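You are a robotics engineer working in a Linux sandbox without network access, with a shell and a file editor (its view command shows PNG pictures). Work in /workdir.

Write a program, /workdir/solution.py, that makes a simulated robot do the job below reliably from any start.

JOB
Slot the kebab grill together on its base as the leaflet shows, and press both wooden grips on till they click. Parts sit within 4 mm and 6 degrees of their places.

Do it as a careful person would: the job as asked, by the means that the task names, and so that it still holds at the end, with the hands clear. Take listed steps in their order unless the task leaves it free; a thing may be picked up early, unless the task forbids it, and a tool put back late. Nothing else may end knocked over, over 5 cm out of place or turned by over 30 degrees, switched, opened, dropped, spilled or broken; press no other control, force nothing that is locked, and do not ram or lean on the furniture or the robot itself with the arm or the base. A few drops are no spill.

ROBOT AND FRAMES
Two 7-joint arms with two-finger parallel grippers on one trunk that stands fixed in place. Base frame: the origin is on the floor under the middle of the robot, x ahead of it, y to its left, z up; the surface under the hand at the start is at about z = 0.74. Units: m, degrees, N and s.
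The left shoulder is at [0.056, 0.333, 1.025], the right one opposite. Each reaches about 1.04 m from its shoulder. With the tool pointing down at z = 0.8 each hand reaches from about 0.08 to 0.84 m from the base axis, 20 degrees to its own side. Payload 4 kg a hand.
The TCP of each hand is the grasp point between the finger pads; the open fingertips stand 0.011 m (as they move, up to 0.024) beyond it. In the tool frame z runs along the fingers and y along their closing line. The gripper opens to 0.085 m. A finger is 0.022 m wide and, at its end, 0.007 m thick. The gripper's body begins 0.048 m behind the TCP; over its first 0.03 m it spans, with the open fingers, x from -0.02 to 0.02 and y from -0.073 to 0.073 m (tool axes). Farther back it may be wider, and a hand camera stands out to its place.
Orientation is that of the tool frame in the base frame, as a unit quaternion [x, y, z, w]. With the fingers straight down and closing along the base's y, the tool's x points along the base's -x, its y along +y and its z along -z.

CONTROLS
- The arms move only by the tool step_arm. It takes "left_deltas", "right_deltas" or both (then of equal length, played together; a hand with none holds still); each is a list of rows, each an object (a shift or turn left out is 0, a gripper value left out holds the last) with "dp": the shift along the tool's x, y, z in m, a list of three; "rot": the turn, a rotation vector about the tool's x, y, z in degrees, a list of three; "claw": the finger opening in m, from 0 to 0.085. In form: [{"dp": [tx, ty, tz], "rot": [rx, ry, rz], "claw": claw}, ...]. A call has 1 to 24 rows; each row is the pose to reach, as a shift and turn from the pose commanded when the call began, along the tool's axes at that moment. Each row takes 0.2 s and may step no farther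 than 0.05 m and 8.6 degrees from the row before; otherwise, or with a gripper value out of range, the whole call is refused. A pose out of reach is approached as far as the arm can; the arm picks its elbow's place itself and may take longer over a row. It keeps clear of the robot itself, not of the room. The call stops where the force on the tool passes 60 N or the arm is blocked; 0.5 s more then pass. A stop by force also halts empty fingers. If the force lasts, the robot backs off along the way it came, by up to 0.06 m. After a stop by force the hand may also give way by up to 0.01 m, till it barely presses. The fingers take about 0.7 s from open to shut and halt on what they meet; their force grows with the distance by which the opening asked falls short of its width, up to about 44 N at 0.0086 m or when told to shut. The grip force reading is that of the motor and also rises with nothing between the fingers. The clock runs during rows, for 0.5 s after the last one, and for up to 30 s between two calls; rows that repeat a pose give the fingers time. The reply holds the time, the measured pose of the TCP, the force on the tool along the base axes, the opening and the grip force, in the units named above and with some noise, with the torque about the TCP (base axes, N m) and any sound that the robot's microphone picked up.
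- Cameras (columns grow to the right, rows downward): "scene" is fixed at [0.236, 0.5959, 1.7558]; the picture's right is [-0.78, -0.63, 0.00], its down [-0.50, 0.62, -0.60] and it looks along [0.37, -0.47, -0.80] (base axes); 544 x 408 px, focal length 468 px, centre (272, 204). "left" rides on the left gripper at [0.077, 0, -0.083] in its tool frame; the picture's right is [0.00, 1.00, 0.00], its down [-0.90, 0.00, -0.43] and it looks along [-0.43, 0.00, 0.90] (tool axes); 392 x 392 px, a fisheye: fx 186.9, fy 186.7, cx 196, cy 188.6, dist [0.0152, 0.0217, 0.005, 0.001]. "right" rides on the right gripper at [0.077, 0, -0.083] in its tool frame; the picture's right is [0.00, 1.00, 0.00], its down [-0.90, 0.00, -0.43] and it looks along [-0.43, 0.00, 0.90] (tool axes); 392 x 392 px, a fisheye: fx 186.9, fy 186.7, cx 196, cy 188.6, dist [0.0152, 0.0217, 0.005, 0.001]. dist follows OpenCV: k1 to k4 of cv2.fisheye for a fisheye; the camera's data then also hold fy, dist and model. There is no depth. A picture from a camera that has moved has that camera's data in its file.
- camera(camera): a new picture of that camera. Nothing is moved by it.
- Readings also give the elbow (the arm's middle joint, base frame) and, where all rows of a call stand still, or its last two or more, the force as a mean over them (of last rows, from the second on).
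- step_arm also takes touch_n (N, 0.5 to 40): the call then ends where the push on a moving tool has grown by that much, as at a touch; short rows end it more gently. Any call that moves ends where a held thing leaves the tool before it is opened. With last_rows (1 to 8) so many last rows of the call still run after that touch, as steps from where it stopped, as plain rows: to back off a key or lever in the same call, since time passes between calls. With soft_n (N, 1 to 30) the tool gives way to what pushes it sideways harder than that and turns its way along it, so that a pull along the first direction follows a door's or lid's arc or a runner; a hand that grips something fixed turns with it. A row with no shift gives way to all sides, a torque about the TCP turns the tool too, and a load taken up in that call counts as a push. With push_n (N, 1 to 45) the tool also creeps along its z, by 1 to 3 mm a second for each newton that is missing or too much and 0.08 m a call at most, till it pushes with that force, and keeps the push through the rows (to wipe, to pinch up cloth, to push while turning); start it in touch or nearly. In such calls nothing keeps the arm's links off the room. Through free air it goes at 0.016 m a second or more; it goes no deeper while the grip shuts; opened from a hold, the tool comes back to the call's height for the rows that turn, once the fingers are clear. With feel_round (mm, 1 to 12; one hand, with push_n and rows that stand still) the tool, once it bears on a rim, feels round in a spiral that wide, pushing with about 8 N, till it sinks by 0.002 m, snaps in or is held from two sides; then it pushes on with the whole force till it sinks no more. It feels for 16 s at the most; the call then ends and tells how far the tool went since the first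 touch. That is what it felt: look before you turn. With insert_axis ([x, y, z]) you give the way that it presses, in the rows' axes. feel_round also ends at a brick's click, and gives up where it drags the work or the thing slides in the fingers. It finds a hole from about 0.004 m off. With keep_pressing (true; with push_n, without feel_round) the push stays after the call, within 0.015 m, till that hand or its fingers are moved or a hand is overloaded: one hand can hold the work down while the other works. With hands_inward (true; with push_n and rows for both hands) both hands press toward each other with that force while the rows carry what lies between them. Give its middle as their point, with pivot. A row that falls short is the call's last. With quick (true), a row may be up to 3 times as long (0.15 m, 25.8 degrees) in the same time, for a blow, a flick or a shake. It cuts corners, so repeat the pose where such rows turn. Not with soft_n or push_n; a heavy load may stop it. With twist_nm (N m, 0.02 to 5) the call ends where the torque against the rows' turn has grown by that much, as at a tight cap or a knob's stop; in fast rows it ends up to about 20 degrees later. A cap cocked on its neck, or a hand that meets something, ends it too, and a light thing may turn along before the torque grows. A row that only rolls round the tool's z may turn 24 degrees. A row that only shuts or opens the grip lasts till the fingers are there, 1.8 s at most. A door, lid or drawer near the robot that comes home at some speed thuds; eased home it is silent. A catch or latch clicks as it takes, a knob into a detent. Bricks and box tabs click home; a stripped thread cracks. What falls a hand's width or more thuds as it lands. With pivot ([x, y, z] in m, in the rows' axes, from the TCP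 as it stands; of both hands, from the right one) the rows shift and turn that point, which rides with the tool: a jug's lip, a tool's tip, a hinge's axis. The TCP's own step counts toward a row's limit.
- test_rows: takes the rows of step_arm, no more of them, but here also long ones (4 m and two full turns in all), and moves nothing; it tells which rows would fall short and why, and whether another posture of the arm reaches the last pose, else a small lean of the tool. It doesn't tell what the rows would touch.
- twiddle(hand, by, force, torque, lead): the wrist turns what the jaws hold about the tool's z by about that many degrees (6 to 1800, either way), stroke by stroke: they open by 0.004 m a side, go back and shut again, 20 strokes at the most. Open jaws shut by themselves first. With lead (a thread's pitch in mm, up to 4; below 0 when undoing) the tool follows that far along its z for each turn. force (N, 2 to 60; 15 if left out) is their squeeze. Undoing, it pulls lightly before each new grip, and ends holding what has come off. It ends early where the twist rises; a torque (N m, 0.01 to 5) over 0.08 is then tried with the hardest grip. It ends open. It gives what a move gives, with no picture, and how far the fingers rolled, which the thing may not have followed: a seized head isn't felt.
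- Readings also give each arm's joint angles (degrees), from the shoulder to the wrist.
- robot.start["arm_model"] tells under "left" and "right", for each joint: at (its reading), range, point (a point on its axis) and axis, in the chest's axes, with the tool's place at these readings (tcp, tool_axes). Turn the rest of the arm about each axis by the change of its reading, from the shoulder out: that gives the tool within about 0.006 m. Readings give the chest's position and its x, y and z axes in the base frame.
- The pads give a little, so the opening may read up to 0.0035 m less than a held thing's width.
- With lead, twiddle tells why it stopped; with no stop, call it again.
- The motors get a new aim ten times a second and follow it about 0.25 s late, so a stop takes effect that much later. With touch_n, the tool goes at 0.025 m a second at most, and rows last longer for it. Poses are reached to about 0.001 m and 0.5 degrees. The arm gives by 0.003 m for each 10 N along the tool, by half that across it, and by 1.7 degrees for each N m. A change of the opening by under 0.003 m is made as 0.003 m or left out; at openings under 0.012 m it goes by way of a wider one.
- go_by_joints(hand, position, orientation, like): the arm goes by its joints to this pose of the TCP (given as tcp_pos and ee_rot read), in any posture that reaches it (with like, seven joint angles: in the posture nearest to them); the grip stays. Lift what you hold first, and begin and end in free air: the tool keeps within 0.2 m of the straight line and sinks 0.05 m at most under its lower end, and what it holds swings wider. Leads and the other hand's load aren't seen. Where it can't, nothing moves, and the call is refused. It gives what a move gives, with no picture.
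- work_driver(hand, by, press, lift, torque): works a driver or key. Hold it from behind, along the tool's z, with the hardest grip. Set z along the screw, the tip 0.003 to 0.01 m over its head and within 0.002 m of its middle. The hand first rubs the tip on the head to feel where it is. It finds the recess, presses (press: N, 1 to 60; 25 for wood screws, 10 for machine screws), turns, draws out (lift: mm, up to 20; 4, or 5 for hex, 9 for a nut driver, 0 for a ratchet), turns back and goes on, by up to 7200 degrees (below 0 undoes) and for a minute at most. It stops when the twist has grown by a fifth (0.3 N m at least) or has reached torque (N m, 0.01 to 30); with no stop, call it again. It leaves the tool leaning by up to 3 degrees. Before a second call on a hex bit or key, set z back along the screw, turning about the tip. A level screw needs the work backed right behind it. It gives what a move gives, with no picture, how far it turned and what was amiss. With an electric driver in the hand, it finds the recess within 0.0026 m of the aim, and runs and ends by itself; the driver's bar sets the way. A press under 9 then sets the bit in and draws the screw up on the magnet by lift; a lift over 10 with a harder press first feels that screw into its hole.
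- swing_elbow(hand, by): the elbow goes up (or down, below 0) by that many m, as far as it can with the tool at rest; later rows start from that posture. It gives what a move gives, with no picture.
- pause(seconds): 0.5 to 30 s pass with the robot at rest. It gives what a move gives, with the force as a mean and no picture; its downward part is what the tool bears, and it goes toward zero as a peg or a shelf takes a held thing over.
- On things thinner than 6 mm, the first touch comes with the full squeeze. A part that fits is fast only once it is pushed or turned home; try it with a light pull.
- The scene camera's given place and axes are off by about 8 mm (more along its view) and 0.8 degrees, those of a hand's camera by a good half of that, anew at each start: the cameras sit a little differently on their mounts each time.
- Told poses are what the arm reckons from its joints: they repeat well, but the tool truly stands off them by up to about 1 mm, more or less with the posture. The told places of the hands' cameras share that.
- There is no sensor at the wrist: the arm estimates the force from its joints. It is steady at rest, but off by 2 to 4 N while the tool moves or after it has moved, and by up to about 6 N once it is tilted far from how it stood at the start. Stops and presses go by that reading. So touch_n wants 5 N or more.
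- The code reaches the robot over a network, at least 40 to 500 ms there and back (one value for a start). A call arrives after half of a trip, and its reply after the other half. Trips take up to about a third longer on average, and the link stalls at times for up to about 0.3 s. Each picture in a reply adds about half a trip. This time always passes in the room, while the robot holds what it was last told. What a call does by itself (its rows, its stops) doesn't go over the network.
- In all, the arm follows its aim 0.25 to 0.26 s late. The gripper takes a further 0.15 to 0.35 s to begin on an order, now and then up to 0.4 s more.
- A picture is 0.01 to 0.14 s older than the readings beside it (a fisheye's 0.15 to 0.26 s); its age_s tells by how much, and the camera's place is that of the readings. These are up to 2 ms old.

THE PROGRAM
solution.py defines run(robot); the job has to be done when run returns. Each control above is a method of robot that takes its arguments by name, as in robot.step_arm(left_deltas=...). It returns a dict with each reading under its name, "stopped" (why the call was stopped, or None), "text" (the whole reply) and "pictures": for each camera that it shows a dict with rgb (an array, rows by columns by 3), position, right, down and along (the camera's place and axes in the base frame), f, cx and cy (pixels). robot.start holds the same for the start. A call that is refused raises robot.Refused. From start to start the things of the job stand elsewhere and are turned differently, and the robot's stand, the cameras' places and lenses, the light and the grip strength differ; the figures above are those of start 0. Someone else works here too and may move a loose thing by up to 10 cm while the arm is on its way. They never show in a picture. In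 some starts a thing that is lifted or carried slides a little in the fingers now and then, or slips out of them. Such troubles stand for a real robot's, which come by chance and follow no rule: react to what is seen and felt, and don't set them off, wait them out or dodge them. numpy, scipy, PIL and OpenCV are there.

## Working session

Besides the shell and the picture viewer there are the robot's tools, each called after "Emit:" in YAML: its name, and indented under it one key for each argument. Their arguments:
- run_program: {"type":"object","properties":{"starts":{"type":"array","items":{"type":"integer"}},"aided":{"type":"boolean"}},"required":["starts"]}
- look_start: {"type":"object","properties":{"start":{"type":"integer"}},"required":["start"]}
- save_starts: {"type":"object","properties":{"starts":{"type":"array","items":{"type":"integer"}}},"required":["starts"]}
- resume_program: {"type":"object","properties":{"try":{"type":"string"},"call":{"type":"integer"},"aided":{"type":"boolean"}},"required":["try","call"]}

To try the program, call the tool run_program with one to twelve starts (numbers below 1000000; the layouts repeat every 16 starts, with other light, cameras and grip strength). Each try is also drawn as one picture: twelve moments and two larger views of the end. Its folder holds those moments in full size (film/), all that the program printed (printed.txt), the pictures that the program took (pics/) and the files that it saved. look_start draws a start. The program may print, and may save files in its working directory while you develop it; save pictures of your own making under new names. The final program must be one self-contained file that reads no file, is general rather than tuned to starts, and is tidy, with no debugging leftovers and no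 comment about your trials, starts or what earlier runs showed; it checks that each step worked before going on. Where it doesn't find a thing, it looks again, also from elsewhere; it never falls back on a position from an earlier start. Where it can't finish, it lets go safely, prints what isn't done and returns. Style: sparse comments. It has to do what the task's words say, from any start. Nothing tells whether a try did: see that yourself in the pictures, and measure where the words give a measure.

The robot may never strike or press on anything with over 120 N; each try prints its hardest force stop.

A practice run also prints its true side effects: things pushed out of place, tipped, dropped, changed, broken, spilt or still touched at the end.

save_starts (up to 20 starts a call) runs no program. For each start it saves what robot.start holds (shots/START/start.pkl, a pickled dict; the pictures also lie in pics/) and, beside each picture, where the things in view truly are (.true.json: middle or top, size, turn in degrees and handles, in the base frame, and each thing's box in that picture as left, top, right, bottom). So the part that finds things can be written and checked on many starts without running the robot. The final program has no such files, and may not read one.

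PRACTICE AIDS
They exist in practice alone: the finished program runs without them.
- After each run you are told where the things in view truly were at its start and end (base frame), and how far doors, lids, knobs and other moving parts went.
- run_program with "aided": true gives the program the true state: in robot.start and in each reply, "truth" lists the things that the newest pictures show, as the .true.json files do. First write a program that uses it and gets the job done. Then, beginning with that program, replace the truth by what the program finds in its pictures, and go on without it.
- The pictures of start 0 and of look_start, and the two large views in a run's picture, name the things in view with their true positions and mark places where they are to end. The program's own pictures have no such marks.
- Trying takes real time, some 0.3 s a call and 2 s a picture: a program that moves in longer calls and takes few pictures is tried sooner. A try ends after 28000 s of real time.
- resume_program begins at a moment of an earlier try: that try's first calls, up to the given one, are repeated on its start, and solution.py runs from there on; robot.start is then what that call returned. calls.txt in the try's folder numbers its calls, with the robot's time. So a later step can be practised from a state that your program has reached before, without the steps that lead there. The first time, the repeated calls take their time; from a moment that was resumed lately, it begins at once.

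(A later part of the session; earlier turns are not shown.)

```bash
cd /workdir; cat src/g_job.py
```

```text
# The job

def holds(height, leans):
    """Tool poses on a part, each with its cost: the pads' middle stays at one spot as the tool leans."""
    return [(lean / 20, Pose([-0.012 * math.sin(math.radians(lean)), 0, height], aim(0, lean))) for lean in leans]


def table_hold(gap, lean, at_least=0.0):
    """The TCP's height at which the fingertips just clear the table."""
    a = math.radians(lean)
    return max(fingertip(gap) * math.cos(a) + 0.011 * abs(math.sin(a)) + 0.002, at_least)


class Handling:
    """How a part is taken and fitted. Lengths in mm; mouths are the heights over its place where it can catch."""

    def __init__(self, holds, width, opening, hover, mouths, nudges, slide):
        self.holds, self.width, self.opening = holds, width * MM, opening * MM
        self.hover, self.mouths, self.nudges, self.slide = hover * MM, mouths, nudges, slide


CROSS = [(1, 0), (-1, 0), (0, 1), (0, -1)]
PLATE_SLIDE = 4, 0.3, 4, 0.25, 3, 0.2
HANDLING = {
    END: Handling(holds(0.134, range(0, 41, 10)), 3, 28, 38, (24, 18), [(1.3, 0), (-1.3, 0), (2.6, 0), (-2.6, 0)],
                  PLATE_SLIDE),
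    SIDE: Handling(holds(0.064, range(0, 36, 7)), 3, 28, 86, (74, 40, 34), [(0, 1), (0, -1), (1.5, 0), (-1.5, 0)],
                   PLATE_SLIDE),
    COAL: Handling(holds(0.036, range(0, 31, 10)), 3, 30, 116, (107, 77), 2 * np.array(CROSS), (4, 0.5, 3, 0.7, 3, 0.5)),
    GRID: Handling([(abs(x) / 12 + abs(y) / 40, Pose([x * MM, y * MM, 0.0208], aim(0)))
                    for x in (0, -18, 18, -34, 34) for y in (0, -26.5, 26.5, -53, 53)],
                   56.5, 70, 44, (34,), 3 * np.array(CROSS), (3, 0.7, 1.5, 1, 3, 0.5)),
    GRIP: Handling([(cost, Pose(at(tool.t, table_hold(0.022, lean, 0.027)), tool.R))
                    for lean in range(0, 51, 10) for cost, tool in holds(0, [lean])],
                   22, 46, 24, (15,), 0.8 * np.array(CROSS), (3, 0.3, 3, 0.5, 3, 0.3))}
DRAG_HOLDS = {BASE: ([flat(x * MM, y * MM, 0.042) for x in range(-80, 81, 20) for y in (-88.4, 88.4)] +
                     [flat(x * MM, y * MM, 0.042, 90) for x in (-148.5, 148.5) for y in (-20, 0, 20)], 0.003, 0.024),
              GRID: ([flat(x * MM, 0, 0.04, 90) for x in (-76.6, 76.6)], 0.013, 0.035)}
TURNS = Pose(), HALF_TURN


class Way:
    """One way to take a part: the arm, the part's pose in the tool and the fingers' openings."""

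    def __init__(self, cost, arm, part, tool, width, opening):
        self.cost, self.arm, self.part, self.width, self.opening = cost, arm, part, width, opening
        self.held = tool.inv() * part.pose

    def tool(self, pose=None):
        return (pose or self.part.pose) * self.held.inv()


def cheapest(options):
    return min((option for option in options if option[0] < math.inf), key=lambda option: option[0], default=None)


def footing(part):
    """The frame in which a part's holds are given; a grip is taken from above however it lies."""
    return flat(*centre(part)[:2], TABLE, part.pose.yaw) if part.shape is GRIP else part.pose


class Job(Bench):
    def ways(self, part, holds=None, width=None, opening=None, obstacles=None):
        handling = HANDLING.get(part.shape)
        width = width or (0.026 if part.shape is GRIP and 45 < part.pose.tilt < 135 else handling.width)
        opening = opening or handling.opening
        obstacles = self.besides(part) if obstacles is None else obstacles
        for (cost, hold), turn in itertools.product(holds or handling.holds, TURNS):
            tool = footing(part) * turn * hold
            strains = [arm.strain(tool, tool.shifted(0.025 * Z)) for arm in self.arms]
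            if min(strains) < math.inf:
                clear = hand_room(tool, opening, obstacles)
                for arm, strain in zip(self.arms, strains):
                    if clear > 0.003 and strain < math.inf:
                        yield Way(cost + strain + max(0.015 - clear, 0) * 100, arm, part, tool, width, opening)

    def fitting(self, ways, place):
        """Cost, way and half turn that bring a part to this pose most easily."""
        return cheapest((way.cost + way.arm.strain(seat, seat.shifted(HANDLING[way.part.shape].hover * Z)), way, turn)
                        for way in ways for turn in TURNS for seat in [way.tool(place * turn)])

    def take(self, part, choose):
        """Looks at the part from above and again from close by, then grips it in the way that choose picks."""
        for _ in range(4):
            way = choose()
            arm, tool = way.arm, way.tool()
            self.other(arm).travel(self.other(arm).home)
            lookouts = [Pose(at(tool(y * Y), CLEAR + 0.05), tool.R) for y in (-0.11, 0.11)]
            arm.travel(min(lookouts, key=lambda pose: abs(norm(arm.stretch(pose)) - 0.5)), claw=way.opening, exact=True)
            views = [self.look(arm)]
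            self.locate(part, views)
            way = choose()
            if way.arm is not arm:
                continue
            rise = part.pose(part.shape.corners)[:, 2].max() + 0.045 - way.tool().t[2]
            arm.travel(way.tool().shifted(rise * Z), claw=way.opening, exact=True)
            views.append(self.look(arm))
            seen = part.pose
            if self.track(part, views[1:]) < 0.55 or not part.pose.near(seen, 0.008, 4):
                part.chain[0].renew(seen)
                continue
            self.track(part, views)
            if part.shape is GRIP:
                seen = part.pose
                part.chain[0].renew(rolled_right(views, part, self.besides(part)).pose)
                if not part.pose.near(seen, 0.01, 20):
                    return None
            tool = way.tool()
            arm.go(tool.shifted(rise * Z), exact=True)
            arm.move(tool.shifted(0.003 * Z), step=0.005, touch_n=9)
            if arm.pose.t[2] > tool.t[2] + 0.006:
                arm.go(tool.shifted(rise * Z))
                continue
            arm.go(tool, exact=True)
            arm.claw(max(way.width - 0.009, 0))
            if abs(arm.gap - way.width) < min(way.width - 0.001, 0.0035):
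                return way
            arm.claw(way.opening)
            arm.go(tool.shifted(rise * Z))
        raise Trouble(f'the {part.shape.name} could not be gripped')

    def carry(self, way, goal, **options):
        arm, part = way.arm, way.part
        hang = arm.pose.t[2] - (arm.pose * way.held)(part.shape.corners)[:, 2].min()
        if part in self.loose:
            self.loose.remove(part)
            arm.go(arm.pose.shifted(0.025 * Z), step=0.008)
        arm.travel(goal, height=max(CLEAR + hang, CLEAR + 0.04), step=0.03, **options)
        if arm.gap < way.width - min(way.width - 0.001, 0.005):
            raise Trouble(f'the {part.shape.name} was lost on the way')

    def vantage(self, way, seat, hover):
        """Where the free hand sees the held part and its place side on, clear of the working arm."""
        watcher, pose = self.other(way.arm), seat * way.held
        target = (hover * way.held)(way.part.shape.middle) / 2 + pose(way.part.shape.middle) / 2
        worker = np.concatenate([way.arm.outline(tool) for tool in (seat, hover)])
        options = []
        for bearing, distance, side in itertools.product(range(0, 360, 10), (0.16, 0.2, 0.24), (-90, 90)):
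            out = rz(bearing) @ X
            R = rv(np.cross(Z, out) * 20) @ aim(bearing + side)
            tool = Pose(at(target + distance * out + 0.04 * rz(bearing - side) @ X, CLEAR + 0.04), R)
            cost = watcher.strain(tool) + 4 * abs(out @ pose.R[:, 0]) + 15 * distance + max(out[0], 0) * 4
            if cost < math.inf:
                clear = norm(watcher.outline(tool)[:, None] - worker, axis=2).min()
                options.append((cost + max(0.17 - clear, 0) * 100 if clear > 0.135 else math.inf, tool))
        return cheapest(options)[1]

    def aimed_place(self, shape, place):
        """Where a part has to go as the parts under it really stand."""
        nominal = self.base.pose * place
        if shape is END:
            return nominal
        ends = [self.fitted[socket] for socket in PLACES[END]]
        height = {SIDE: 0.1, COAL: 0.11, GRID: 0.07, GRIP: 0.15}[shape] * Z
        a, b = (end.pose(height) for end in ends)
        ideal_a, ideal_b = ((self.base.pose * socket)(height) for socket in PLACES[END])
        if shape is GRIP:
            end = ends[PLACES[GRIP].index(place)]
            return flat(*end.pose(height)[:2], nominal.t[2], end.pose.yaw)
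        middle = (ideal_a + ideal_b) / 2
        return flat(*((a + b) / 2)[:2], 0, wrap(heading(b - a) - heading(ideal_b - ideal_a))) * nominal.shifted(-at(middle, 0))

    def gauge(self, way, place, turn):
        """Sees the held part and the grill from both hands; gives the tool pose at which the part is home."""
        arm, shape = way.arm, way.part.shape
        views = [self.look(arm), self.look(self.other(arm))]
        views[1].tool.renew(views[1].tool.pose, (1.5, 1.5, 1.5, 0.3, 0.3, 0.3))
        if self.track(self.base, views, reaches=(8, 5, 3)) < 0.5:
            self.locate(self.base, views)
        tries = []
        for slid in [Pose()] + [Pose([x, 0, z], rv(pitch * Y)) for x, z, pitch in
                                [(0, -0.01, 0), (0.012, 0, 0), (-0.012, 0, 0), (0, 0, 7), (0, 0, -7)]]:
            pivot = Pose(way.held.inv().t)
            part = Body(shape, views[0].tool, Link(way.held * pivot * slid, HANDLING[shape].slide), Link(pivot.inv()))
            refit(views, [part], self.besides(), reaches=(8, 5, 3, 2))
            tries.append(part)
            if part.score > 0.8:
                break
        part = max(tries, key=lambda body: body.score)
        self.base.chain[0].renew(self.base.pose, slack_on_floor(self.base.pose, 4, 2))
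        fit(views, [part, *self.grill], self.loose, reaches=(4, 2.5, 2))
        way.held = views[0].tool.pose.inv() * part.pose
        return arm.pose * views[0].tool.pose.inv() * way.tool(self.aimed_place(shape, place) * turn)

    def lower(self, way, seat):
        """Feels the part down into its place in small steps; where it catches, tries again a little aside."""
        arm, handling = way.arm, HANDLING[way.part.shape]
        axes = (seat * way.held).R
        marks = {h + k for h in handling.mouths for k in (1, -1, -3, -5)} | {3, 0}
        marks |= {h for h in range(8, handling.mouths[0], 8) if min(abs(h - m) for m in marks) > 2}
        height = handling.mouths[0] + 3
        arm.go(seat.shifted((height + 2) * MM * Z), step=0.01, exact=True)
        arm.shift(-2 * MM * Z)
        free, nudges, aside = arm.push, iter(handling.nudges), np.zeros(3)
        for mark in sorted(marks, reverse=True):
            while True:
                arm.shift((mark - height) * MM * Z)
                if arm.push - free < 3 or mark <= 3:
                    break
                arm.shift((height + 2 - mark) * MM * Z)
                nudge = next(nudges, None)
                if nudge is None:
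                    return False
                arm.shift(axes @ at(nudge, 0) * MM - aside)
                arm.shift(-2 * MM * Z)
                aside = axes @ at(nudge, 0) * MM
            height = mark
        return arm.pose.t[2] < seat.t[2] + 0.0035

    def press(self, arm, limit):
        """Pushes straight down, harder and harder, till the grip clicks."""
        start, free, arm.heard = arm.pose, arm.push, ''
        for _ in range(30):
            if 'snap' in arm.heard or arm.push - free > limit or arm.pose.t[2] < start.t[2] - 0.008:
                break
            arm.shift(at(0.5 * (start.t - arm.pose.t), -0.002))
        arm.shift(max(arm.push - free, 0) * 0.0004 * Z)
        return 'snap' in arm.heard

    def choose(self, part, place):
        option = self.fitting(self.ways(part), self.base.pose * place)
        if not option:
            raise Trouble(f'the {part.shape.name} is out of reach')
        return option[1]

    def install(self, part, place):
        shape, handling = part.shape, HANDLING[part.shape]
        way = self.take(part, lambda: self.choose(part, place))
        if not way:
            return
        arm, watcher, up = way.arm, self.other(way.arm), handling.hover * Z
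        _, _, turn = self.fitting([way], self.base.pose * place)
        seat = way.tool(self.base.pose * place * turn)
        self.carry(way, seat.shifted(up), exact=True)
        watcher.travel(self.vantage(way, seat, seat.shifted(up)), claw=0.0, exact=True)
        for _ in range(8):
            hover = arm.pose
            seat = self.gauge(way, place, turn)
            if not seat.shifted(up).near(hover, 0.003, 1):
                arm.go(seat.shifted(up), step=0.01, exact=True)
            elif self.lower(way, seat):
                break
            else:
                arm.go(seat.shifted(up), step=0.005, exact=True)
        else:
            raise Trouble(f'the {shape.name} does not go in')
        clicked = shape is not GRIP or self.press(arm, 30)
        arm.claw(way.width + 0.014)
        arm.go(Pose(at(arm.pose.t, CLEAR + 0.04), arm.pose.R), step=0.02, exact=True)
        self.fitted[place] = Body(shape, self.base.chain[0], Link(place, PLAY[shape]))
        self.track(self.base, [self.look(arm), self.look(watcher)])
        watcher.travel(watcher.home)
        if not clicked:
            self.click(place)

    def click(self, place):
        """Presses a grip home with shut fingers."""
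        top = self.fitted[place].pose(0.026 * Z)
        options = []
        for arm, head, lean in itertools.product(self.arms, range(0, 360, 15), (0, 15, 30, 45)):
            R = aim(head, lean)
            tool = Pose(top - R @ [-0.011 * (lean > 0), 0, fingertip(0)], R)
            options.append((arm.strain(tool, tool.shifted(0.02 * Z)) + lean / 10, arm, tool))
        _, arm, tool = cheapest(options)
        self.other(arm).travel(self.other(arm).home)
        arm.travel(tool.shifted(0.02 * Z), claw=0.0, exact=True)
        arm.go(tool.shifted(0.003 * Z), step=0.01, exact=True)
        clicked = self.press(arm, 50)
        arm.go(tool.shifted(0.04 * Z))
        if not clicked:
            raise Trouble('a grip did not click')

    def spots(self, grip, obstacles, yaws=range(0, 360, 30)):
        """Free poses for a grip on the table as it is turned now, the roomiest and nearest first."""
        found = []
        for point in lattice(np.arange(0.3, 0.72, 0.025), np.arange(-0.5, 0.35, 0.025)):
            if cv2.pointPolygonTest(self.ground, tuple(point), True) > 0.02:
                clear = room(at(point, TABLE + 0.02)[None], obstacles)
                if clear > 0.03:
                    found.append((0.3 * norm(point - centre(grip)[:2]) - 3 * min(clear, 0.12), *point))
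        for _, x, y in sorted(found):
            for yaw in yaws:
                pose = flat(x, y, TABLE, yaw) * footing(grip).inv() * grip.pose
                if room(pose(GRIP.footprint), obstacles) > 0.018:
                    yield fixed(GRIP, pose)

    def setting(self, grip, wanted, obstacles):
        """A way to take the grip and a spot that is as wanted, where that arm can put it."""
        ways = sorted(self.ways(grip), key=lambda way: way.cost)
        for spot in self.spots(grip, obstacles) if ways else ():
            able = [way for way in ways[:6] if way.arm.strain(way.tool(spot.pose)) < 1.5]
            if able and wanted(spot):
                for way in able:
                    if hand_room(way.tool(spot.pose), way.opening, self.besides(grip)) > 0.008:
                        way.goal = spot.pose
                        return way

    def shift(self, grip, wanted, obstacles=()):
        """Moves a grip to a spot that is as wanted, else to one that both arms reach."""
        def choose():
            around = [*obstacles, *self.besides(grip)]
            way = self.setting(grip, wanted, around) or self.setting(
                grip, lambda spot: len({w.arm for w in self.ways(spot, obstacles=around) if w.cost < 1.5}) == 2, around)
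            if not way:
                raise Trouble('there is no room to put a grip down')
            return way

        way = self.take(grip, choose)
        if way:
            self.carry(way, way.tool(way.goal).shifted(0.02 * Z))
            self.put_down(way, way.goal)

    def put_down(self, way, pose):
        arm = way.arm
        arm.move(way.tool(pose), step=0.003, touch_n=7)
        arm.claw(way.opening)
        arm.go(arm.pose.shifted(0.04 * Z), step=0.02)
        way.part.chain[0].renew(pose)
        self.loose.append(way.part)

    def rolling(self, grip, obstacles):
        """A way to take a grip by its ends and give it a quarter turn toward upright."""
        options = []
        for head in (grip.pose.yaw + 90, grip.pose.yaw - 90):
            forward = rz(head) @ X
            if forward @ grip.pose.R[:, 2] < -0.5:
                continue
            middle, turn = centre(grip), rv(90 * np.cross(forward, Z))
            tool = Pose(at(middle + 0.006 * forward, TABLE + table_hold(0.076, 25)), aim(head, -25))
            R = turn @ grip.pose.R
            goal = Pose(at(middle - R @ GRIP.middle, TABLE - (GRIP.corners @ R[2]).min()), R)
            for arm in self.arms:
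                way = Way(0, arm, grip, tool, 0.076, 0.085)
                way.goal = goal
                cost = arm.strain(tool, way.tool(goal), way.tool(goal).shifted(0.04 * Z))
                if cost < 2 and min(hand_room(t, 0.085, obstacles) for t in (tool, way.tool(goal))) > 0.03:
                    options.append((cost, way))
        return options and cheapest(options)[1]

    def roll(self, grip):
        def choose():
            way = self.rolling(grip, self.besides(grip))
            if not way:
                raise Trouble('there is no room to turn the grip')
            return way

        way = self.take(grip, choose)
        if way:
            goal = Pose(way.goal.t, way.goal.R)
            self.loose.remove(grip)
            way.arm.go(way.arm.pose.shifted(0.03 * Z), way.tool(goal).shifted(0.03 * Z), way.tool(goal).shifted(0.01 * Z), step=0.02)
            self.put_down(way, goal)

    def ready_grip(self, grip, place):
        """One step toward having the grip upright where an arm can take it on to its tongue."""
        around = self.besides(grip)

        def fits(body):
            option = self.fitting(self.ways(body, obstacles=around), self.base.pose * place)
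            return option and option[0] < 7

        if grip.pose.tilt < 45:
            return fits(grip) or self.shift(grip, fits)
        if self.rolling(grip, around):
            return self.roll(grip)
        return self.shift(grip, lambda spot: (way := self.rolling(spot, around)) and way.arm.strain(way.tool(way.goal)) < 0.8)

    def worst_strain(self, base, ways):
        """The strain of the hardest step that is left, were the base at this pose."""
        worst = 0.0
        for shape, options in ways.items():
            table = [[(self.fitting(part, base * place) or [math.inf])[0] for place in self.vacant(shape)] for part in options]
            worst = max(worst, min(max((row[k] for k, row in enumerate(rows)), default=0) for rows in itertools.permutations(table)))
            if worst == math.inf:
                break
        return worst

    def base_goal(self):
        """The nearest pose of the base at which all places are in easy reach."""
        ways = {shape: [list(self.ways(part, obstacles=[])) for part in self.loose if part.shape is shape]
                for shape in (GRID, END, SIDE, COAL)}
        grip = fixed(GRIP, Pose())
        ways[GRIP] = [[Way(cost, self.arms[1], grip, hold, 0, 0) for cost, hold in HANDLING[GRIP].holds]] * len(self.vacant(GRIP))
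        for options in ways.values():
            for part in options:
                least = min((way.cost for way in part), default=0)
                for way in part:
                    way.cost = 0.5 * (way.cost - least)
        around = [body for body in self.besides(*self.grill) if body.shape is not GRIP]
        return self.nearer(self.base, lambda pose: self.worst_strain(pose, ways), around)

    def nearer(self, part, strain, around):
        """If the strain is too much where the part lies, the nearest free pose at which it is not."""
        options = [(strain(part.pose) - 0.7, None)]
        for d in sorted(lattice(np.arange(-0.2, 0.021, 0.01), np.arange(-0.1, 0.101, 0.01), [0]), key=norm):
            if options[-1][0] < 2.2 + 10 * norm(d):
                break
            goal = part.pose.shifted(d)
            if norm(d) > 0.015 and room(goal(part.shape.footprint), around) > 0.012:
                options.append((strain(goal) + 10 * norm(d), goal))
        return (cheapest(options) or [None, None])[1]

    def drag(self, part, goal):
        """Slides the base or the grid over the table, pinching it where the pull passes near its middle."""
        spots, width, opening = DRAG_HOLDS[part.shape]

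        def choose():
            pull = (goal.t - before.t) / norm(goal.t - before.t)
            options = []
            for spot in spots:
                lever = part.pose.R @ spot.t
                for way in self.ways(part, [(cost, spot * hold) for cost, hold in holds(0, (0, 15, 30, 45))], width, opening):
                    options.append((way.cost + way.arm.strain(way.tool(goal)) + 60 * abs(np.cross(lever, pull)[2])
                                    + (lever @ pull < 0), way))
            if not cheapest(options):
                raise Trouble(f'the {part.shape.name} is out of reach')
            return cheapest(options)[1]

        before = part.pose
        way = self.take(part, choose)
        arm = way.arm
        if before.near(part.pose, 0.01, 3):
            arm.go(arm.pose.shifted(at(goal.t - before.t, 0)), step=0.008)
            part.chain[0].renew(part.pose.shifted(at(goal.t - before.t, 0)))
        arm.claw(way.opening)
        arm.go(Pose(at(arm.pose.t, CLEAR + 0.05), arm.pose.R), exact=True)
        self.locate(part, [self.look(arm)])

    def make_room(self):
        """One step toward having the base in reach and no grip in its way; true once that is so."""
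        goal = self.base_goal()
        way = np.linspace(self.base.pose.t, (goal or self.base.pose).t, 4)
        swept = [fixed(BASE, Pose(t, self.base.pose.R)) for t in way]
        built = [fixed(shape, swept[-1].pose * place) for shape in PLACES for place in PLACES[shape]]

        def clear(grip):
            return room(grip.pose(GRIP.footprint), swept) > (0.015 if goal else 0) and \
                any(way.cost < 2.5 for way in self.ways(grip, obstacles=[swept[-1], *built, *self.furniture]))

        for grip in self.loose:
            if grip.shape is GRIP and not clear(grip):
                return self.shift(grip, clear, swept + built)
        return not goal or self.drag(self.base, goal)

    def step(self):
        """Does the next thing that is needed; true when the grill is complete."""
        shape = next((shape for shape in PLACES if self.vacant(shape)), None)
        if not shape:
            return True
        if not self.fitted and not self.make_room():
            return False
        parts, places = [part for part in self.loose if part.shape is shape], self.vacant(shape)
        if shape is GRIP:
            part = min(parts, key=lambda grip: (grip.pose.tilt > 45, norm(centre(grip) - self.arms[1].shoulder)))
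            if not self.ready_grip(part, places[0]):
                return False
        else:
            goal = shape is GRID and self.nearer(parts[0], lambda pose: min(
                [way.cost for way in self.ways(fixed(GRID, pose), obstacles=[])] + [math.inf]), self.besides(parts[0]))
            if goal:
                return self.drag(parts[0], goal)

            def worst(order):
                return max((self.fitting(self.ways(part), self.base.pose * place) or [math.inf])[0]
                           for part, place in zip(order, places))
            part = min(itertools.permutations(parts), key=worst)[0]
        self.install(part, places[0])


def run(robot):
    job = Job(robot)
    for arm in job.arms:
        arm.unwind()
    job.survey()
    for _ in range(40):
        if job.step():
            break
    for arm in job.arms:
        arm.travel(arm.home)
```

```bash
cd /workdir; cat src/a_geom.py src/b_shapes.py src/c_sight.py
```

```text
"""Builds the slot-together kebab grill: end plates, side plates, charcoal plate, grid, grips."""
import functools
import itertools
import math

import cv2
import numpy as np
from numpy.linalg import norm
from scipy.spatial.transform import Rotation

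TABLE = 0.74
X, Y, Z = np.eye(3)
MM = 0.001


def rv(v):
    return cv2.Rodrigues(np.radians(np.asarray(v, float)))[0]


def rz(deg):
    return rv(deg * Z)


def rotvec(R):
    return Rotation.from_matrix(R).as_rotvec(degrees=True)


def wrap(a, period=360.0):
    return (a + period / 2) % period - period / 2


def heading(v):
    return math.degrees(math.atan2(v[1], v[0]))


def angle(a, b):
    return math.degrees(math.atan2(norm(np.cross(a, b)), a @ b))


def at(p, z):
    return np.array([p[0], p[1], z])


def lattice(*axes):
    return np.stack(np.meshgrid(*axes, indexing='ij'), -1).reshape(-1, len(axes)).astype(float)


class Pose:
    def __init__(self, t=(0, 0, 0), R=np.eye(3)):
        self.t, self.R = np.array(t, float), np.array(R, float)

    def __mul__(self, other):
        return Pose(self(other.t), self.R @ other.R)

    def __call__(self, points):
        return np.asarray(points) @ self.R.T + self.t

    def inv(self):
        return Pose(-self.R.T @ self.t, self.R.T)

    def shifted(self, d):
        return Pose(self.t + d, self.R)

    def near(self, other, shift, turn, level=False):
        d = (other.t - self.t)[:2 if level else 3]
        return norm(d) < shift and norm(rotvec(self.R.T @ other.R)) < turn

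    @property
    def yaw(self):
        return heading(self.R[:, 0])

    @property
    def tilt(self):
        return angle(self.R[:, 2], Z)


def flat(x, y, z, yaw=0.0):
    return Pose([x, y, z], rz(yaw))


HALF_TURN = flat(0, 0, 0, 180)


# Shapes, in mm. Each part stands on z = 0 as it is fitted, and the fingers close along its y.

def mirrored(half):
    return list(half) + [(-u, v) for u, v in half[::-1]]


def rectangle(u0, u1, v0, v1):
    return [(u0, v0), (u1, v0), (u1, v1), (u0, v1)]


def circle(u, v, r, n=12):
    return [(u + r * math.cos(a), v + r * math.sin(a)) for a in np.arange(n) * 2 * math.pi / n]


class Prism:
    def __init__(self, outline, axis, lo, hi):
        self.outline, self.axis = np.array(outline, float) * MM, axis
        self.lo, self.hi = lo * MM, hi * MM
        a, b = (np.insert(self.outline, axis, end, 1) for end in (self.lo, self.hi))
        u, v = self.outline.T
        d = np.roll(self.outline, -1, 0) - self.outline
        out = d[:, ::-1] * [1, -1] * np.sign(u @ np.roll(v, -1) - v @ np.roll(u, -1))
        side = np.insert(out / norm(out, axis=1, keepdims=True), axis, 0, 1)
        cap = np.tile(np.eye(3)[axis], (len(a), 1))
        # Each edge: its two ends and the normals of the two faces that meet in it.
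        self.edges = np.concatenate([np.stack(e, 1) for e in (
            (a, np.roll(a, -1, 0), -cap, side), (b, np.roll(b, -1, 0), cap, side),
            (a, b, np.roll(side, 1, 0), side))])
        self.corners = np.concatenate([a, b])

    def blocks(self, eye, points):
        """Which of the sight lines from eye to points pass through the prism."""
        k, d = self.axis, points - eye
        with np.errstate(divide='ignore', invalid='ignore'):
            ta, tb = (self.lo - eye[k]) / d[:, k], (self.hi - eye[k]) / d[:, k]
            t0 = np.maximum(np.minimum(ta, tb), 0)
            t1 = np.minimum(np.maximum(ta, tb), 1 - 0.7 * MM / norm(d, axis=1))
            d = np.delete(d, k, 1)[:, None]
            a = self.outline - np.delete(eye, k)
            e = np.roll(a, -1, 0) - a
            det = d[..., 0] * e[:, 1] - d[..., 1] * e[:, 0]
            t = (a[:, 0] * e[:, 1] - a[:, 1] * e[:, 0]) / det
            s = (a[:, 0] * d[..., 1] - a[:, 1] * d[..., 0]) / det
            beyond = (s >= 0) & (s < 1) & (t > t0[:, None])
            return (t0 < t1) & ((beyond.sum(1) % 2 == 1) | (beyond & (t < t1[:, None])).any(1))


def block(x0, x1, y0, y1, z0, z1):
    return Prism(rectangle(x0, x1, y0, y1), 2, z0, z1)


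class Shape:
    """colour is relative to the table's and shows at the spots; tolerance is its spread in log hues."""

    def __init__(self, name, prisms, colour=(), tolerance=(), spots=(), solids=None, box=None):
        self.name, self.colour, self.tolerance = name, np.array(colour), np.array(tolerance)
        self.spots = np.array(spots) * MM
        self.edges = np.concatenate([p.edges for p in prisms])
        self.solids = prisms if solids is None else solids
        corners = box.corners if box else np.concatenate([p.corners for p in prisms])
        self.lo, self.hi = corners.min(0), corners.max(0)
        self.corners = lattice(*zip(self.lo, self.hi))
        self.middle = (self.lo + self.hi) / 2
        self.footprint = lattice(*(np.linspace(a, b, int((b - a) / 0.02) + 2) for a, b in zip(self.lo, self.hi)))

    def distance(self, points):
        return norm(np.maximum(np.maximum(self.lo - points, points - self.hi), 0), axis=-1)


BASE = Shape('base', [block(-149.7, 149.7, -89.4, 89.4, 6.5, 30)], (0.28, 0.3, 0.35), (0.6, 0.12, 0.12),
             lattice((-135, -60, 60, 135), (-30, 30), [20]), solids=[block(-149, 149, -89, 89, 6.5, 12)]
             + [block(-149.7, 149.7, y, y + 2.1, 6.5, 30) for y in (-89.4, 87.3)]
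             + [block(x, x + 2.4, -89.4, 89.4, 6.5, 30) for x in (-149.7, 147.3)])
END = Shape('end plate', [Prism(mirrored([
    (36, 22), (42, 0), (86, 0), (86, 107), (79, 114), (71, 114), (67, 110), (67, 80), (63, 80), (63, 110),
    (59, 114), (45, 114), (36, 134), (25, 134), (25, 150)]), 1, -1.5, 1.5)], (0.24, 0.24, 0.27), (0.8, 0.14, 0.13),
    [*lattice((-70, 0, 70), [0], [60]), *lattice((-45, 45), [0], [100]), (0, 0, 135)])
SIDE = Shape('side plate', [Prism(mirrored([
    (109, 0), (112.8, 4), (112.8, 40), (117.2, 40), (117.2, 4), (121, 0), (133, 0), (140, 7), (140, 73),
    (133, 80)]), 1, -1.5, 1.5)], (0.58, 0.26, 0.23), (0.9, 0.36, 0.22), lattice((-125, -45, 45, 125), [0], (48, 68)))
COAL = Shape('charcoal plate', [block(-111, 111, -60, 60, 0, 3)], (0.64, 0.64, 0.68), (0.5, 0.08, 0.07),
             lattice((-100, -45, 45, 100), (-50, 50), [3]), box=block(-111, 111, -60, 60, 0, 42))
GRID = Shape('wire grid', [Prism(circle(x, 32.5, 6.5), 1, -18, 18) for x in (-76.6, 76.6)], (0.46, 0.37, 0.35),
             (0.55, 0.15, 0.15), lattice((-77, 77), (-9, 9), [32.5]), box=block(-83, 83, -108, 108, 0, 39))
GRIP = Shape('wooden grip', [Prism(mirrored([(11, 0), (11, 22), (9.8, 24.8), (7, 26)]), 0, -37.5, 37.5)],
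             (0.45, 0.33, 0.3), (0.6, 0.18, 0.17), lattice((-28, -10, 10, 28), [0], [13]))
RACK = Shape('rack', [block(-58, 58, -112, 112, 0, 40)])

# Places in the frame of the base, in the leaflet's order.
PLACES = {END: [flat(x * MM, 0, 12 * MM, 90) for x in (-115, 115)],
          SIDE: [flat(0, y * MM, 52 * MM) for y in (-65, 65)],
          COAL: [flat(0, 0, 55 * MM)],
          GRID: [flat(0, 0, 128.3 * MM, 90)],
          GRIP: [flat(x * MM, 0, 147 * MM, 90) for x in (-115, 115)]}


def fingertip(gap):
    """How far the fingertips stand beyond the TCP at this opening."""
    return math.sqrt(0.057 ** 2 - (gap / 2 - 0.0051) ** 2) - 0.032


def hand_hulls(gap):
    """The gripper as convex pieces in the tool frame."""
    h, tip = gap / 2 / MM, fingertip(gap) / MM
    pieces = [lattice((-20, 20), (-35, 35), (-48, -70)), lattice((-38, 38), (-42, 42), (-72, -160)),
              lattice((-46, 46), (-46, 46), (-160, -350))]
    for s in ([1, 1, 1], [1, -1, 1]):
        pieces.append(s * np.concatenate([lattice((-11, 11), (h, h + 8), [tip]),
                                          lattice((-13, 13), (h, h + 15), [tip - 45])]))
        pieces.append(s * np.concatenate([lattice((-20, 20), (h, h + 22), [tip - 42]),
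                                          lattice((-20, 20), (5, 58 + 0.35 * h), (-60, -100))]))
    return [p * MM for p in pieces] + [lattice((40, 105), (-22, 22), (-75, -125)) * MM]


@functools.lru_cache(None)
def hand_points(gap):
    mix = np.linspace(0, 1, 7)[:, None, None, None]
    return [np.unique((p[:, None] * mix + p * (1 - mix)).reshape(-1, 3).round(4), axis=0) for p in hand_hulls(gap)]


# Cameras and model fitting

CAMERA_AXES = np.array([[0, -0.9026, -0.4305], [1, 0, 0], [0, -0.4305, 0.9026]])
CAMERA = Pose([0.077, 0, -0.083], CAMERA_AXES / norm(CAMERA_AXES, axis=0))


class Link:
    """A pose that a fit may vary; slack is its spread along (mm) and about (degrees) its own axes."""

    def __init__(self, pose, slack=(0,) * 6):
        self.prior, self.pose = pose, pose
        self.sigma = np.array(slack, float) * [MM, MM, MM, 1, 1, 1]
        self.x = np.zeros(6)

    def renew(self, pose, slack=(0,) * 6):
        self.__init__(pose, slack)

    def set(self, x):
        self.x = x
        d = x * self.sigma
        self.pose = self.prior * Pose(d[:3], rv(d[3:]))


def frames(chain):
    return list(itertools.accumulate((link.pose for link in chain), Pose.__mul__))


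class Body:
    def __init__(self, shape, *chain):
        self.shape, self.chain = shape, chain
        self.seen = self.matched = 0

    @property
    def pose(self):
        return frames(self.chain)[-1]

    @property
    def score(self):
        return self.matched / (self.seen + 4)


def sample(image, uv):
    uv = np.asarray(uv, np.float32)
    return cv2.remap(image, uv[..., 0], uv[..., 1], cv2.INTER_LINEAR)


class View:
    """One picture of a hand camera. hands lists (tool pose, opening), the camera's own hand first."""

    def __init__(self, picture, mount, hands):
        self.lens = picture['f'], picture['fy'], picture['cx'] - 0.5, picture['cy'] - 0.5, picture['dist']
        axes = np.stack([picture['right'], picture['down'], picture['along']], 1)
        told = Pose(picture['position'], Rotation.from_matrix(axes).as_matrix())
        self.tool = Link(told * CAMERA.inv(), (0.6, 0.6, 0.6, 0.12, 0.12, 0.12))
        self.chain = self.tool, mount
        rgb = np.asarray(picture['rgb'], np.float32)
        self.likeness = {}
        self.clear = self.unblocked(rgb.shape[:2], hands)
        self.image = cv2.GaussianBlur(rgb, (0, 0), 0.6)
        self.image /= self.table_colour()

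    @property
    def pose(self):
        return frames(self.chain)[-1]

    def project(self, points):
        fx, fy, cx, cy, k = self.lens
        q = self.pose.inv()(points)
        r = np.hypot(q[..., 0], q[..., 1]) + 1e-12
        a = np.arctan2(r, q[..., 2])
        b = np.minimum(a, 1.4) ** 2
        scale = a * (1 + b * (k[0] + b * (k[1] + b * (k[2] + b * k[3])))) / r
        return np.stack([fx * q[..., 0] * scale + cx, fy * q[..., 1] * scale + cy], -1)

    def unblocked(self, size, hands):
        mask = np.zeros(size, np.uint8)
        for n, (tool, gap) in enumerate(hands):
            for hull in hand_points(round(gap, 3))[:None if n else -1]:
                points = tool(hull)
                points = points[self.pose.inv()(points)[:, 2] > 0.005]
                if len(points) > 2:
                    cv2.fillConvexPoly(mask, cv2.convexHull(self.project(points).astype(np.int32)), 1)
        rows, columns = np.indices(size)
        mask[np.hypot(columns - self.lens[2], rows - self.lens[3]) > 208] = 1
        mask[[0, -1]] = mask[:, [0, -1]] = 1
        return 1 - cv2.dilate(mask, np.ones((9, 9))).astype(np.float32)

    def shows(self, uv):
        return sample(self.clear, uv.reshape(1, -1, 2)).reshape(uv.shape[:-1]) > 0.99

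    def table_colour(self):
        uv = self.project(lattice(np.arange(0.42, 0.85, 0.01), np.arange(-0.5, 0.5, 0.01), [TABLE]))
        colours = sample(self.image, uv[None])[0][self.shows(uv)]
        if len(colours) < 50:
            colours = self.image[self.clear > 0]
        light = colours.sum(1)
        return np.median(colours[light > 0.8 * np.percentile(light, 85)], 0)

    def hidden(self, points, bodies):
        out = np.zeros(len(points), bool)
        for body in bodies:
            back = body.pose.inv()
            eye, local = back(self.pose.t), back(points)
            for solid in body.shape.solids:
                out |= solid.blocks(eye, local)
        return out

    def outline(self, body, bodies):
        """Points on the body's visible outline (its own frame), their pixels and outward normals."""
        pose = body.pose
        a, b, n1, n2 = body.shape.edges.transpose(1, 0, 2)
        sight = a - pose.inv()(self.pose.t)
        rim = ((sight * n1).sum(1) < 0) != ((sight * n2).sum(1) < 0)
        pixels = np.minimum(norm(self.project(pose(a)) - self.project(pose(b)), axis=1), 400)
        count = np.diff(np.floor(np.cumsum(pixels * rim / 3)), prepend=0).astype(int)
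        i = np.repeat(np.arange(len(a)), count)
        if not len(i):
            return np.zeros((0, 3)), np.zeros((0, 2)), np.zeros((0, 2))
        part = (np.arange(len(i)) - (np.cumsum(count) - count)[i] + 1) / (count[i] + 1)
        points = a[i] + part[:, None] * (b - a)[i]
        uv = self.project(pose(points))
        along = self.project(pose(points + 1e-4 * (b - a)[i])) - uv
        normal = along[:, ::-1] * [1, -1] / (norm(along, axis=1, keepdims=True) + 1e-15)
        outward = self.project(pose(points + 1e-5 * (n1 + n2)[i])) - uv
        normal *= np.sign((outward * normal).sum(1))[:, None]
        keep = self.shows(uv) & ~self.hidden(pose(points), bodies)
        return points[keep], uv[keep], normal[keep]

    def find_edges(self, uv, normal, reach, colour):
        """Along each normal: offset and strength of the step from colour to the background."""
        s = np.arange(-reach - 1, reach + 3.01, 0.25)
        line = uv[:, None] + s[:, None] * normal[:, None]
        across = (normal[:, ::-1] * [1, -1])[:, None]
        profile = sum(sample(self.image, line + k * across) for k in (-1, 0, 1)) / 3
        contrast = profile[:, -3:].mean(1) - colour
        size = norm(contrast, axis=1)
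        step = ((profile[:, 6:] - profile[:, :-6]) * contrast[:, None]).sum(2) / (size[:, None] + 1e-6)
        s = s[3:-3]
        peak = np.zeros(step.shape, bool)
        peak[:, 1:-1] = (step[:, 1:-1] >= step[:, :-2]) & (step[:, 1:-1] > step[:, 2:])
        k = np.argmax(step * peak * (abs(s) <= reach) * np.exp(-0.5 * (s / reach) ** 2), 1)
        i = np.arange(len(k))
        near = np.clip(k[:, None] + np.arange(-4, 5), 0, len(s) - 1)
        weight = np.maximum(step[i[:, None], near] - 0.75 * step[i, k][:, None], 0) + 1e-9
        bleed = 0.25 * contrast.mean(1) / (contrast + 2 * colour).mean(1)  # light spreads into the dark side
        return (weight * s[near]).sum(1) / weight.sum(1) + bleed, step[i, k] * peak[i, k], size


def fit(views, bodies, others=(), reaches=(6, 4, 2.5, 2)):
    """Moves all links of the views and bodies till the outlines lie on the pictures' edges."""
    links = [k for k in dict.fromkeys(k for o in (*views, *bodies) for k in o.chain) if k.sigma.any()]
    column = {k: slice(6 * i, 6 * i + 6) for i, k in enumerate(links)}
    for reach in reaches:
        matches = []
        for body in bodies:
            body.seen = body.matched = 0
            for view in views:
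                points, uv, normal = view.outline(body, [*bodies, *others])
                if len(points):
                    offset, strength, contrast = view.find_edges(uv, normal, reach, body.shape.colour)
                    ok = (strength > 0.045) & (contrast > 0.15)
                    body.seen += (contrast > 0.15).sum()
                    body.matched += (ok & (abs(offset) < 1)).sum()
                    matches.append((view, body, points[ok], (uv + offset[:, None] * normal)[ok], normal[ok],
                                    np.minimum(strength[ok] / 0.2, 1)))
        for _ in range(3):
            H, g = np.eye(6 * len(links)), np.concatenate([k.x for k in links])
            for view, body, points, target, normal, weight in matches:
                P = body.pose(points)
                uv = view.project(P)
                error = ((uv - target) * normal).sum(1)
                slope = ((view.project(P + 1e-5 * np.eye(3)[:, None]) - uv) * normal).sum(2).T / 1e-5
                J = np.zeros((len(P), len(g)))
                for sign, chain in ((1, body.chain), (-1, view.chain)):
                    for link, frame in zip(chain, frames(chain)):
                        if link in column:
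                            turn = np.radians(np.cross(P - frame.t, slope))
                            J[:, column[link]] += sign * np.hstack([slope @ frame.R, turn @ frame.R]) * link.sigma
                w = weight / (1 + (error / max(reach / 5, 0.4)) ** 2) / 0.6 ** 2
                H += J.T @ (J * w[:, None])
                g += J.T @ (w * error)
            step = np.linalg.solve(H, g)
            for link in links:
                link.set(link.x - step[column[link]])
    spread = np.sqrt(np.diag(np.linalg.inv(H)))
    for link in links:
        link.spread = spread[column[link]] * link.sigma
```

```bash
cd /workdir; cat src/d_search.py src/e_arm.py
```

```text
# Searching the pictures

def hues(rgb):
    r, g, b = np.moveaxis(np.log(np.maximum(rgb, 0) + 0.02), -1, 0)
    return np.stack([g, r - g, b - g], -1)


def look_up(image, uv):
    u, v = np.moveaxis(np.clip(np.rint(uv), 0, len(image) - 1).astype(int), -1, 0)
    return image[v, u]


def colour_match(views, shape, R, t):
    """For many poses: how well the spots show the part's colour."""
    points = shape.spots @ np.swapaxes(R, -1, -2) + t[:, None]
    total = count = 0
    for view in views:
        if shape not in view.likeness:
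            off = (hues(view.image) - hues(shape.colour)) / shape.tolerance
            view.likeness[shape] = cv2.dilate(np.exp(-0.5 * (off ** 2).sum(-1)), np.ones((3, 3)))
        uv = view.project(points)
        clear = look_up(view.clear, uv)
        total, count = total + (look_up(view.likeness[shape], uv) * clear).sum(1), count + clear.sum(1)
    return total / np.maximum(count, 0.7 * len(shape.spots))


def edge_match(views, shape, R, t, blur=2.5):
    """For many poses: how well the outline lies on steps of colour."""
    a, b, n1, n2 = shape.edges.transpose(1, 0, 2)
    length = norm(b - a, axis=1)
    count = (length / (norm(shape.hi - shape.lo) / 14)).round().astype(int)
    count = np.maximum(count, length > 0.012)
    i = np.repeat(np.arange(len(a)), count)
    part = (np.arange(len(i)) - (np.cumsum(count) - count)[i] + 0.5) / count[i]
    points, along, n1, n2 = a[i] + part[:, None] * (b - a)[i], (b - a)[i], n1[i], n2[i]
    total = seen = whole = 0
    for view in views:
        sight = points - np.einsum('nji,nj->ni', R, view.pose.t - t)[:, None]
        n, m = np.nonzero(((sight * n1).sum(2) < 0) != ((sight * n2).sum(2) < 0))
        out = np.cross(along[m], sight[n, m])
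        extent = norm(out, axis=1) / norm(sight[n, m], axis=1) ** 2 / count[i][m]
        out *= (np.sign((out * (n1 + n2)[m]).sum(1)) * norm(sight[n, m], axis=1) / norm(out, axis=1))[:, None]
        inner, outer = (view.project(np.einsum('nij,nj->ni', R[n], points[m] + out * k / view.lens[0]) + t[n])
                        for k in (-0.7 * blur, blur))
        clear = look_up(view.clear, outer) * look_up(view.clear, inner) * extent
        inner, outer = look_up(view.image, inner), look_up(view.image, outer)
        contrast = outer - shape.colour
        step = ((outer - inner) * contrast).sum(1) / (norm(contrast, axis=1) + 0.05)
        total = total + np.bincount(n, np.clip(step / (0.1 + 0.5 * norm(contrast, axis=1)), 0, 1) * clear, len(t))
        seen, whole = seen + np.bincount(n, clear, len(t)), whole + np.bincount(n, extent, len(t))
    return total / (np.maximum(seen, 0.6 * whole / len(views)) + 1e-9)


def resting(shape, turn, floor=TABLE):
    """The pose in which the part, so turned, rests on the floor with its middle over the origin."""
    R = rv(turn)
    return Pose(at(-R @ shape.middle, floor - (shape.corners @ R[2]).min()), R)


def slack_on_floor(pose, shift=10.0, turn=6.0, rise=0.4, lean=0.2):
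    up = abs(pose.R[2]) > 0.7
    return np.concatenate([np.where(up, rise, shift), np.where(up, turn, lean)])


def rate(views, body):
    pose = body.pose
    return body.score * min(1, 0.3 + colour_match(views, body.shape, pose.R[None], pose.t[None])[0] / 0.7)


def search(views, shape, rest, region, others=(), step=0.008, tries=6, lean=0.2):
    """The best fits of a part that rests so, anywhere in region (x0, x1, y0, y1) and turned anyhow."""
    places = lattice(np.arange(region[0], region[1], step), np.arange(region[2], region[3], step), [0])
    found = []
    for yaw in np.arange(0, 180, min(12.0, math.degrees(2 * step / max(shape.hi - shape.lo)))):
        pose = flat(0, 0, 0, yaw) * rest
        t = places + pose.t
        match = colour_match(views, shape, pose.R, t)
        found += [(match[k], pose.R, t[k]) for k in np.nonzero(match > 0.45)[0]]
    if not found:
        return []
    colour, R, t = (np.array(column) for column in zip(*found))
    for other in (other for other in others if other.shape is not RACK):
        points = other.pose.inv()(np.einsum('nij,mj->nmi', R, shape.spots) + t[:, None])
        colour = colour * ((other.shape.distance(points) < 0.008).mean(1) < 0.3)
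    keep = np.argsort(-colour)[:12000]
    R, t = R[keep], t[keep]
    quality = colour[keep] ** 0.5 * np.concatenate(
        [edge_match(views, shape, R[k:k + 2000], t[k:k + 2000]) for k in range(0, len(t), 2000)])
    middles = t + R @ shape.middle
    bodies = []
    for _ in range(tries):
        k = np.argmax(quality)
        if quality[k] < 0.25:
            break
        quality[(norm(middles - middles[k], axis=1) < 0.012) & (abs(R[:, :, 0] @ R[k, :, 0]) > 0.96)] = 0
        pose = Pose(t[k], R[k])
        body = Body(shape, Link(pose, slack_on_floor(pose, lean=lean)))
        refit(views, [body], others)
        body.rating = rate(views, body)
        bodies.append(body)
    return sorted(bodies, key=lambda body: -body.rating)


def refit(views, bodies, others=(), **options):
    """A fit that leaves the views' own links as they were."""
    links = {link: link.x for view in views for link in view.chain}
    fit(views, bodies, others, **options)
    for link, x in links.items():
        link.set(x)


# Arms

UPPER_ARM, FOREARM, WRIST = 0.4208, 0.3143, 0.3095
NEAREST, FARTHEST = 0.31, 0.724
CLEAR = 0.93


class Trouble(Exception):
    """A step that did not go as it should."""


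def aim(head, lean=0.0):
    """Tool axes: fingers down, the camera toward head and raised by lean."""
    return rz(head) @ rv(-lean * Y) @ np.diag([1.0, -1, -1])


def swing_and_twist(R):
    axis = np.cross(-Z, R[:, 2])
    swing = axis / (norm(axis) + 1e-12) * angle(-Z, R[:, 2])
    return swing, heading((rv(-swing) @ R)[:, 0])


def corner(a, b, opposite):
    return math.degrees(math.acos(np.clip((a * a + b * b - opposite ** 2) / (2 * a * b), -1, 1)))


class Arm:
    def __init__(self, robot, readings, name):
        self.robot, self.readings, self.name = robot, readings, name
        self.shoulder = readings['chest position'] + at(readings['arm_model'][name]['point'][0], 0)
        self.side = np.sign(self.shoulder[1])
        self.home = Pose([0.3, 0.56 * self.side, 1.08], aim(30 * self.side))
        self.mount = Link(CAMERA, (3, 3, 5, 0.5, 0.5, 0.5))
        self.heard = ''

    def read(self, key):
        return np.array(self.readings[f'{self.name}_{key}'])

    @property
    def pose(self):
        return Pose(self.read('tcp_pos'), Rotation.from_quat(self.read('ee_rot')).as_matrix())

    @property
    def gap(self):
        return float(self.read('finger_gap'))

    @property
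    def push(self):
        return self.read('ft_force')[2]

    def stretch(self, tool):
        return tool.t - WRIST * tool.R[:, 2] - self.shoulder

    def posture(self, tool):
        """Joint angles for this pose with the elbow straight up."""
        w = self.stretch(tool)
        shoulder, elbow = angle(w, Z) - corner(UPPER_ARM, norm(w), FOREARM), 180 - corner(UPPER_ARM, FOREARM, norm(w))
        R = (rz(heading(w)) @ rv((shoulder + elbow) * Y)).T @ tool.R @ rz(180)
        roll = wrap(heading(R[:, 2]), 180)
        R = rz(-roll) @ R
        pitch = math.degrees(math.atan2(R[0, 2], R[2, 2]))
        turn = heading((rv(-pitch * Y) @ R)[:, 0])
        return np.array([-self.side * heading(w), shoulder, 0, elbow, self.side * roll, pitch, self.side * turn])

    def strain(self, *tools):
        """How hard the worst of these poses is to reach."""
        worst = 0.0
        for tool in tools:
            span = norm(self.stretch(tool))
            across = -self.side * tool.t[1]
            if not NEAREST < span < FARTHEST or across > 0.3:
                return math.inf
            pitch, turn = abs(self.posture(tool)[5:])
            if pitch > 108 or turn > 160:
                return math.inf
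            excess = np.array([span - 0.69, turn - 120, 15 - pitch, across - 0.1]) / [0.01, 20, 15, 0.1]
            worst = max(worst, excess.clip(0).sum())
        return worst

    def outline(self, tool):
        """Points along the middle of the hand, its camera and the forearm."""
        w = self.stretch(tool)
        elbow = self.shoulder + rz(heading(w)) @ rv(self.posture(tool)[1] * Y) @ Z * UPPER_ARM
        return np.concatenate([tool(lattice([0], [0], np.linspace(0, -WRIST, 9))), [tool(CAMERA.t)],
                               np.linspace(self.shoulder + w, elbow, 8)])

    def eased(self, tool):
        """The pose, tilted about the TCP as far as the arm needs to reach it."""
        out = tool.t - self.shoulder
        span, bend = norm(self.stretch(tool)), angle(out, tool.R[:, 2])
        if NEAREST <= span <= FARTHEST:
            return tool
        axis = np.cross(out, tool.R[:, 2])
        wanted = corner(norm(out), WRIST, np.clip(span, NEAREST, FARTHEST))
        return Pose(tool.t, rv(axis / norm(axis) * (wanted - bend)) @ tool.R)

    def call(self, control, **arguments):
        reply = getattr(self.robot, control)(**arguments)
        self.readings.update(reply)
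        self.heard += ' '.join(line for line in reply['text'].splitlines() if 'heard' in line)
        if 'left the tool' in reply['text']:
            raise Trouble('the part slipped out of the fingers')
        return reply['stopped']

    def path(self, start, goal, step):
        (swing0, twist0), (swing1, twist1) = swing_and_twist(start.R), swing_and_twist(goal.R)
        turn = wrap(twist1 - twist0)
        a, b = self.posture(self.eased(start)), self.posture(self.eased(goal))
        if abs(turn) > 10:
            wanted = self.side * (a[6] - b[6] + a[0] - b[0])
            turn += 360 * round((wanted - turn) / 360)
        n = math.ceil(max(norm(goal.t - start.t) / step, (abs(turn) + norm(swing1 - swing0)) / 6.5, 1e-9))
        return [Pose(start.t + (goal.t - start.t) * k, rv(swing0 + (swing1 - swing0) * k) @ aim(twist0 + turn * k))
                for k in np.arange(1, n + 1) / n]

    def follow(self, poses, claw=None, **options):
        """Runs through the poses; tells whether the last one was reached."""
        start = self.pose
        for k in range(0, len(poses), 24):
            rows = [{'dp': d.t.tolist(), 'rot': rotvec(d.R).tolist()} for d in (start.inv() * p for p in poses[k:k + 24])]
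            if claw is not None:
                rows[0]['claw'] = claw
            stopped = self.call('step_arm', **{f'{self.name}_deltas': rows}, **options)
            start = poses[k:k + 24][-1]
            if stopped or not start.near(self.pose, 0.015, 5):
                return False
        return True

    def move(self, *goals, step=0.04, **options):
        poses = [self.pose]
        for goal in goals:
            poses += self.path(poses[-1], goal, step)
        return self.follow([self.eased(p) for p in poses[1:] + poses[-1:]], **options)

    def go(self, *goals, exact=False, **options):
        if not self.move(*goals, **options):
            raise Trouble(f'the {self.name} arm was held up: {self.readings["stopped"]}')
        for _ in range(3 * exact):
            if self.eased(goals[-1]).near(self.pose, 0.0005, 0.25):
                break
            self.go(goals[-1])

    def travel(self, goal, height=CLEAR + 0.05, **options):
        """Up, across and down to the goal."""
        start = self.pose
        if start.near(goal, 0.002, 1) and not options:
            return None
        if start.near(goal, 0.012, 10, level=True):
            return self.go(goal, **options)
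        return self.go(*(Pose(at(p.t, max(p.t[2], height)), p.R) for p in (start, goal)), goal, **options)

    def shift(self, d):
        self.go(self.pose.shifted(d), step=0.004)

    def claw(self, opening):
        self.call('step_arm', **{f'{self.name}_deltas': [{'claw': opening}]})

    def unwind(self):
        """Goes home by the joints, into the posture that all moves reckon with."""
        start = self.pose
        self.move(Pose(at(start.t, max(start.t[2], self.home.t[2])), start.R), claw=0.085)
        self.call('go_by_joints', hand=self.name, position=self.home.t.tolist(),
                  orientation=Rotation.from_matrix(self.home.R).as_quat().tolist(), like=self.posture(self.home).tolist())
```

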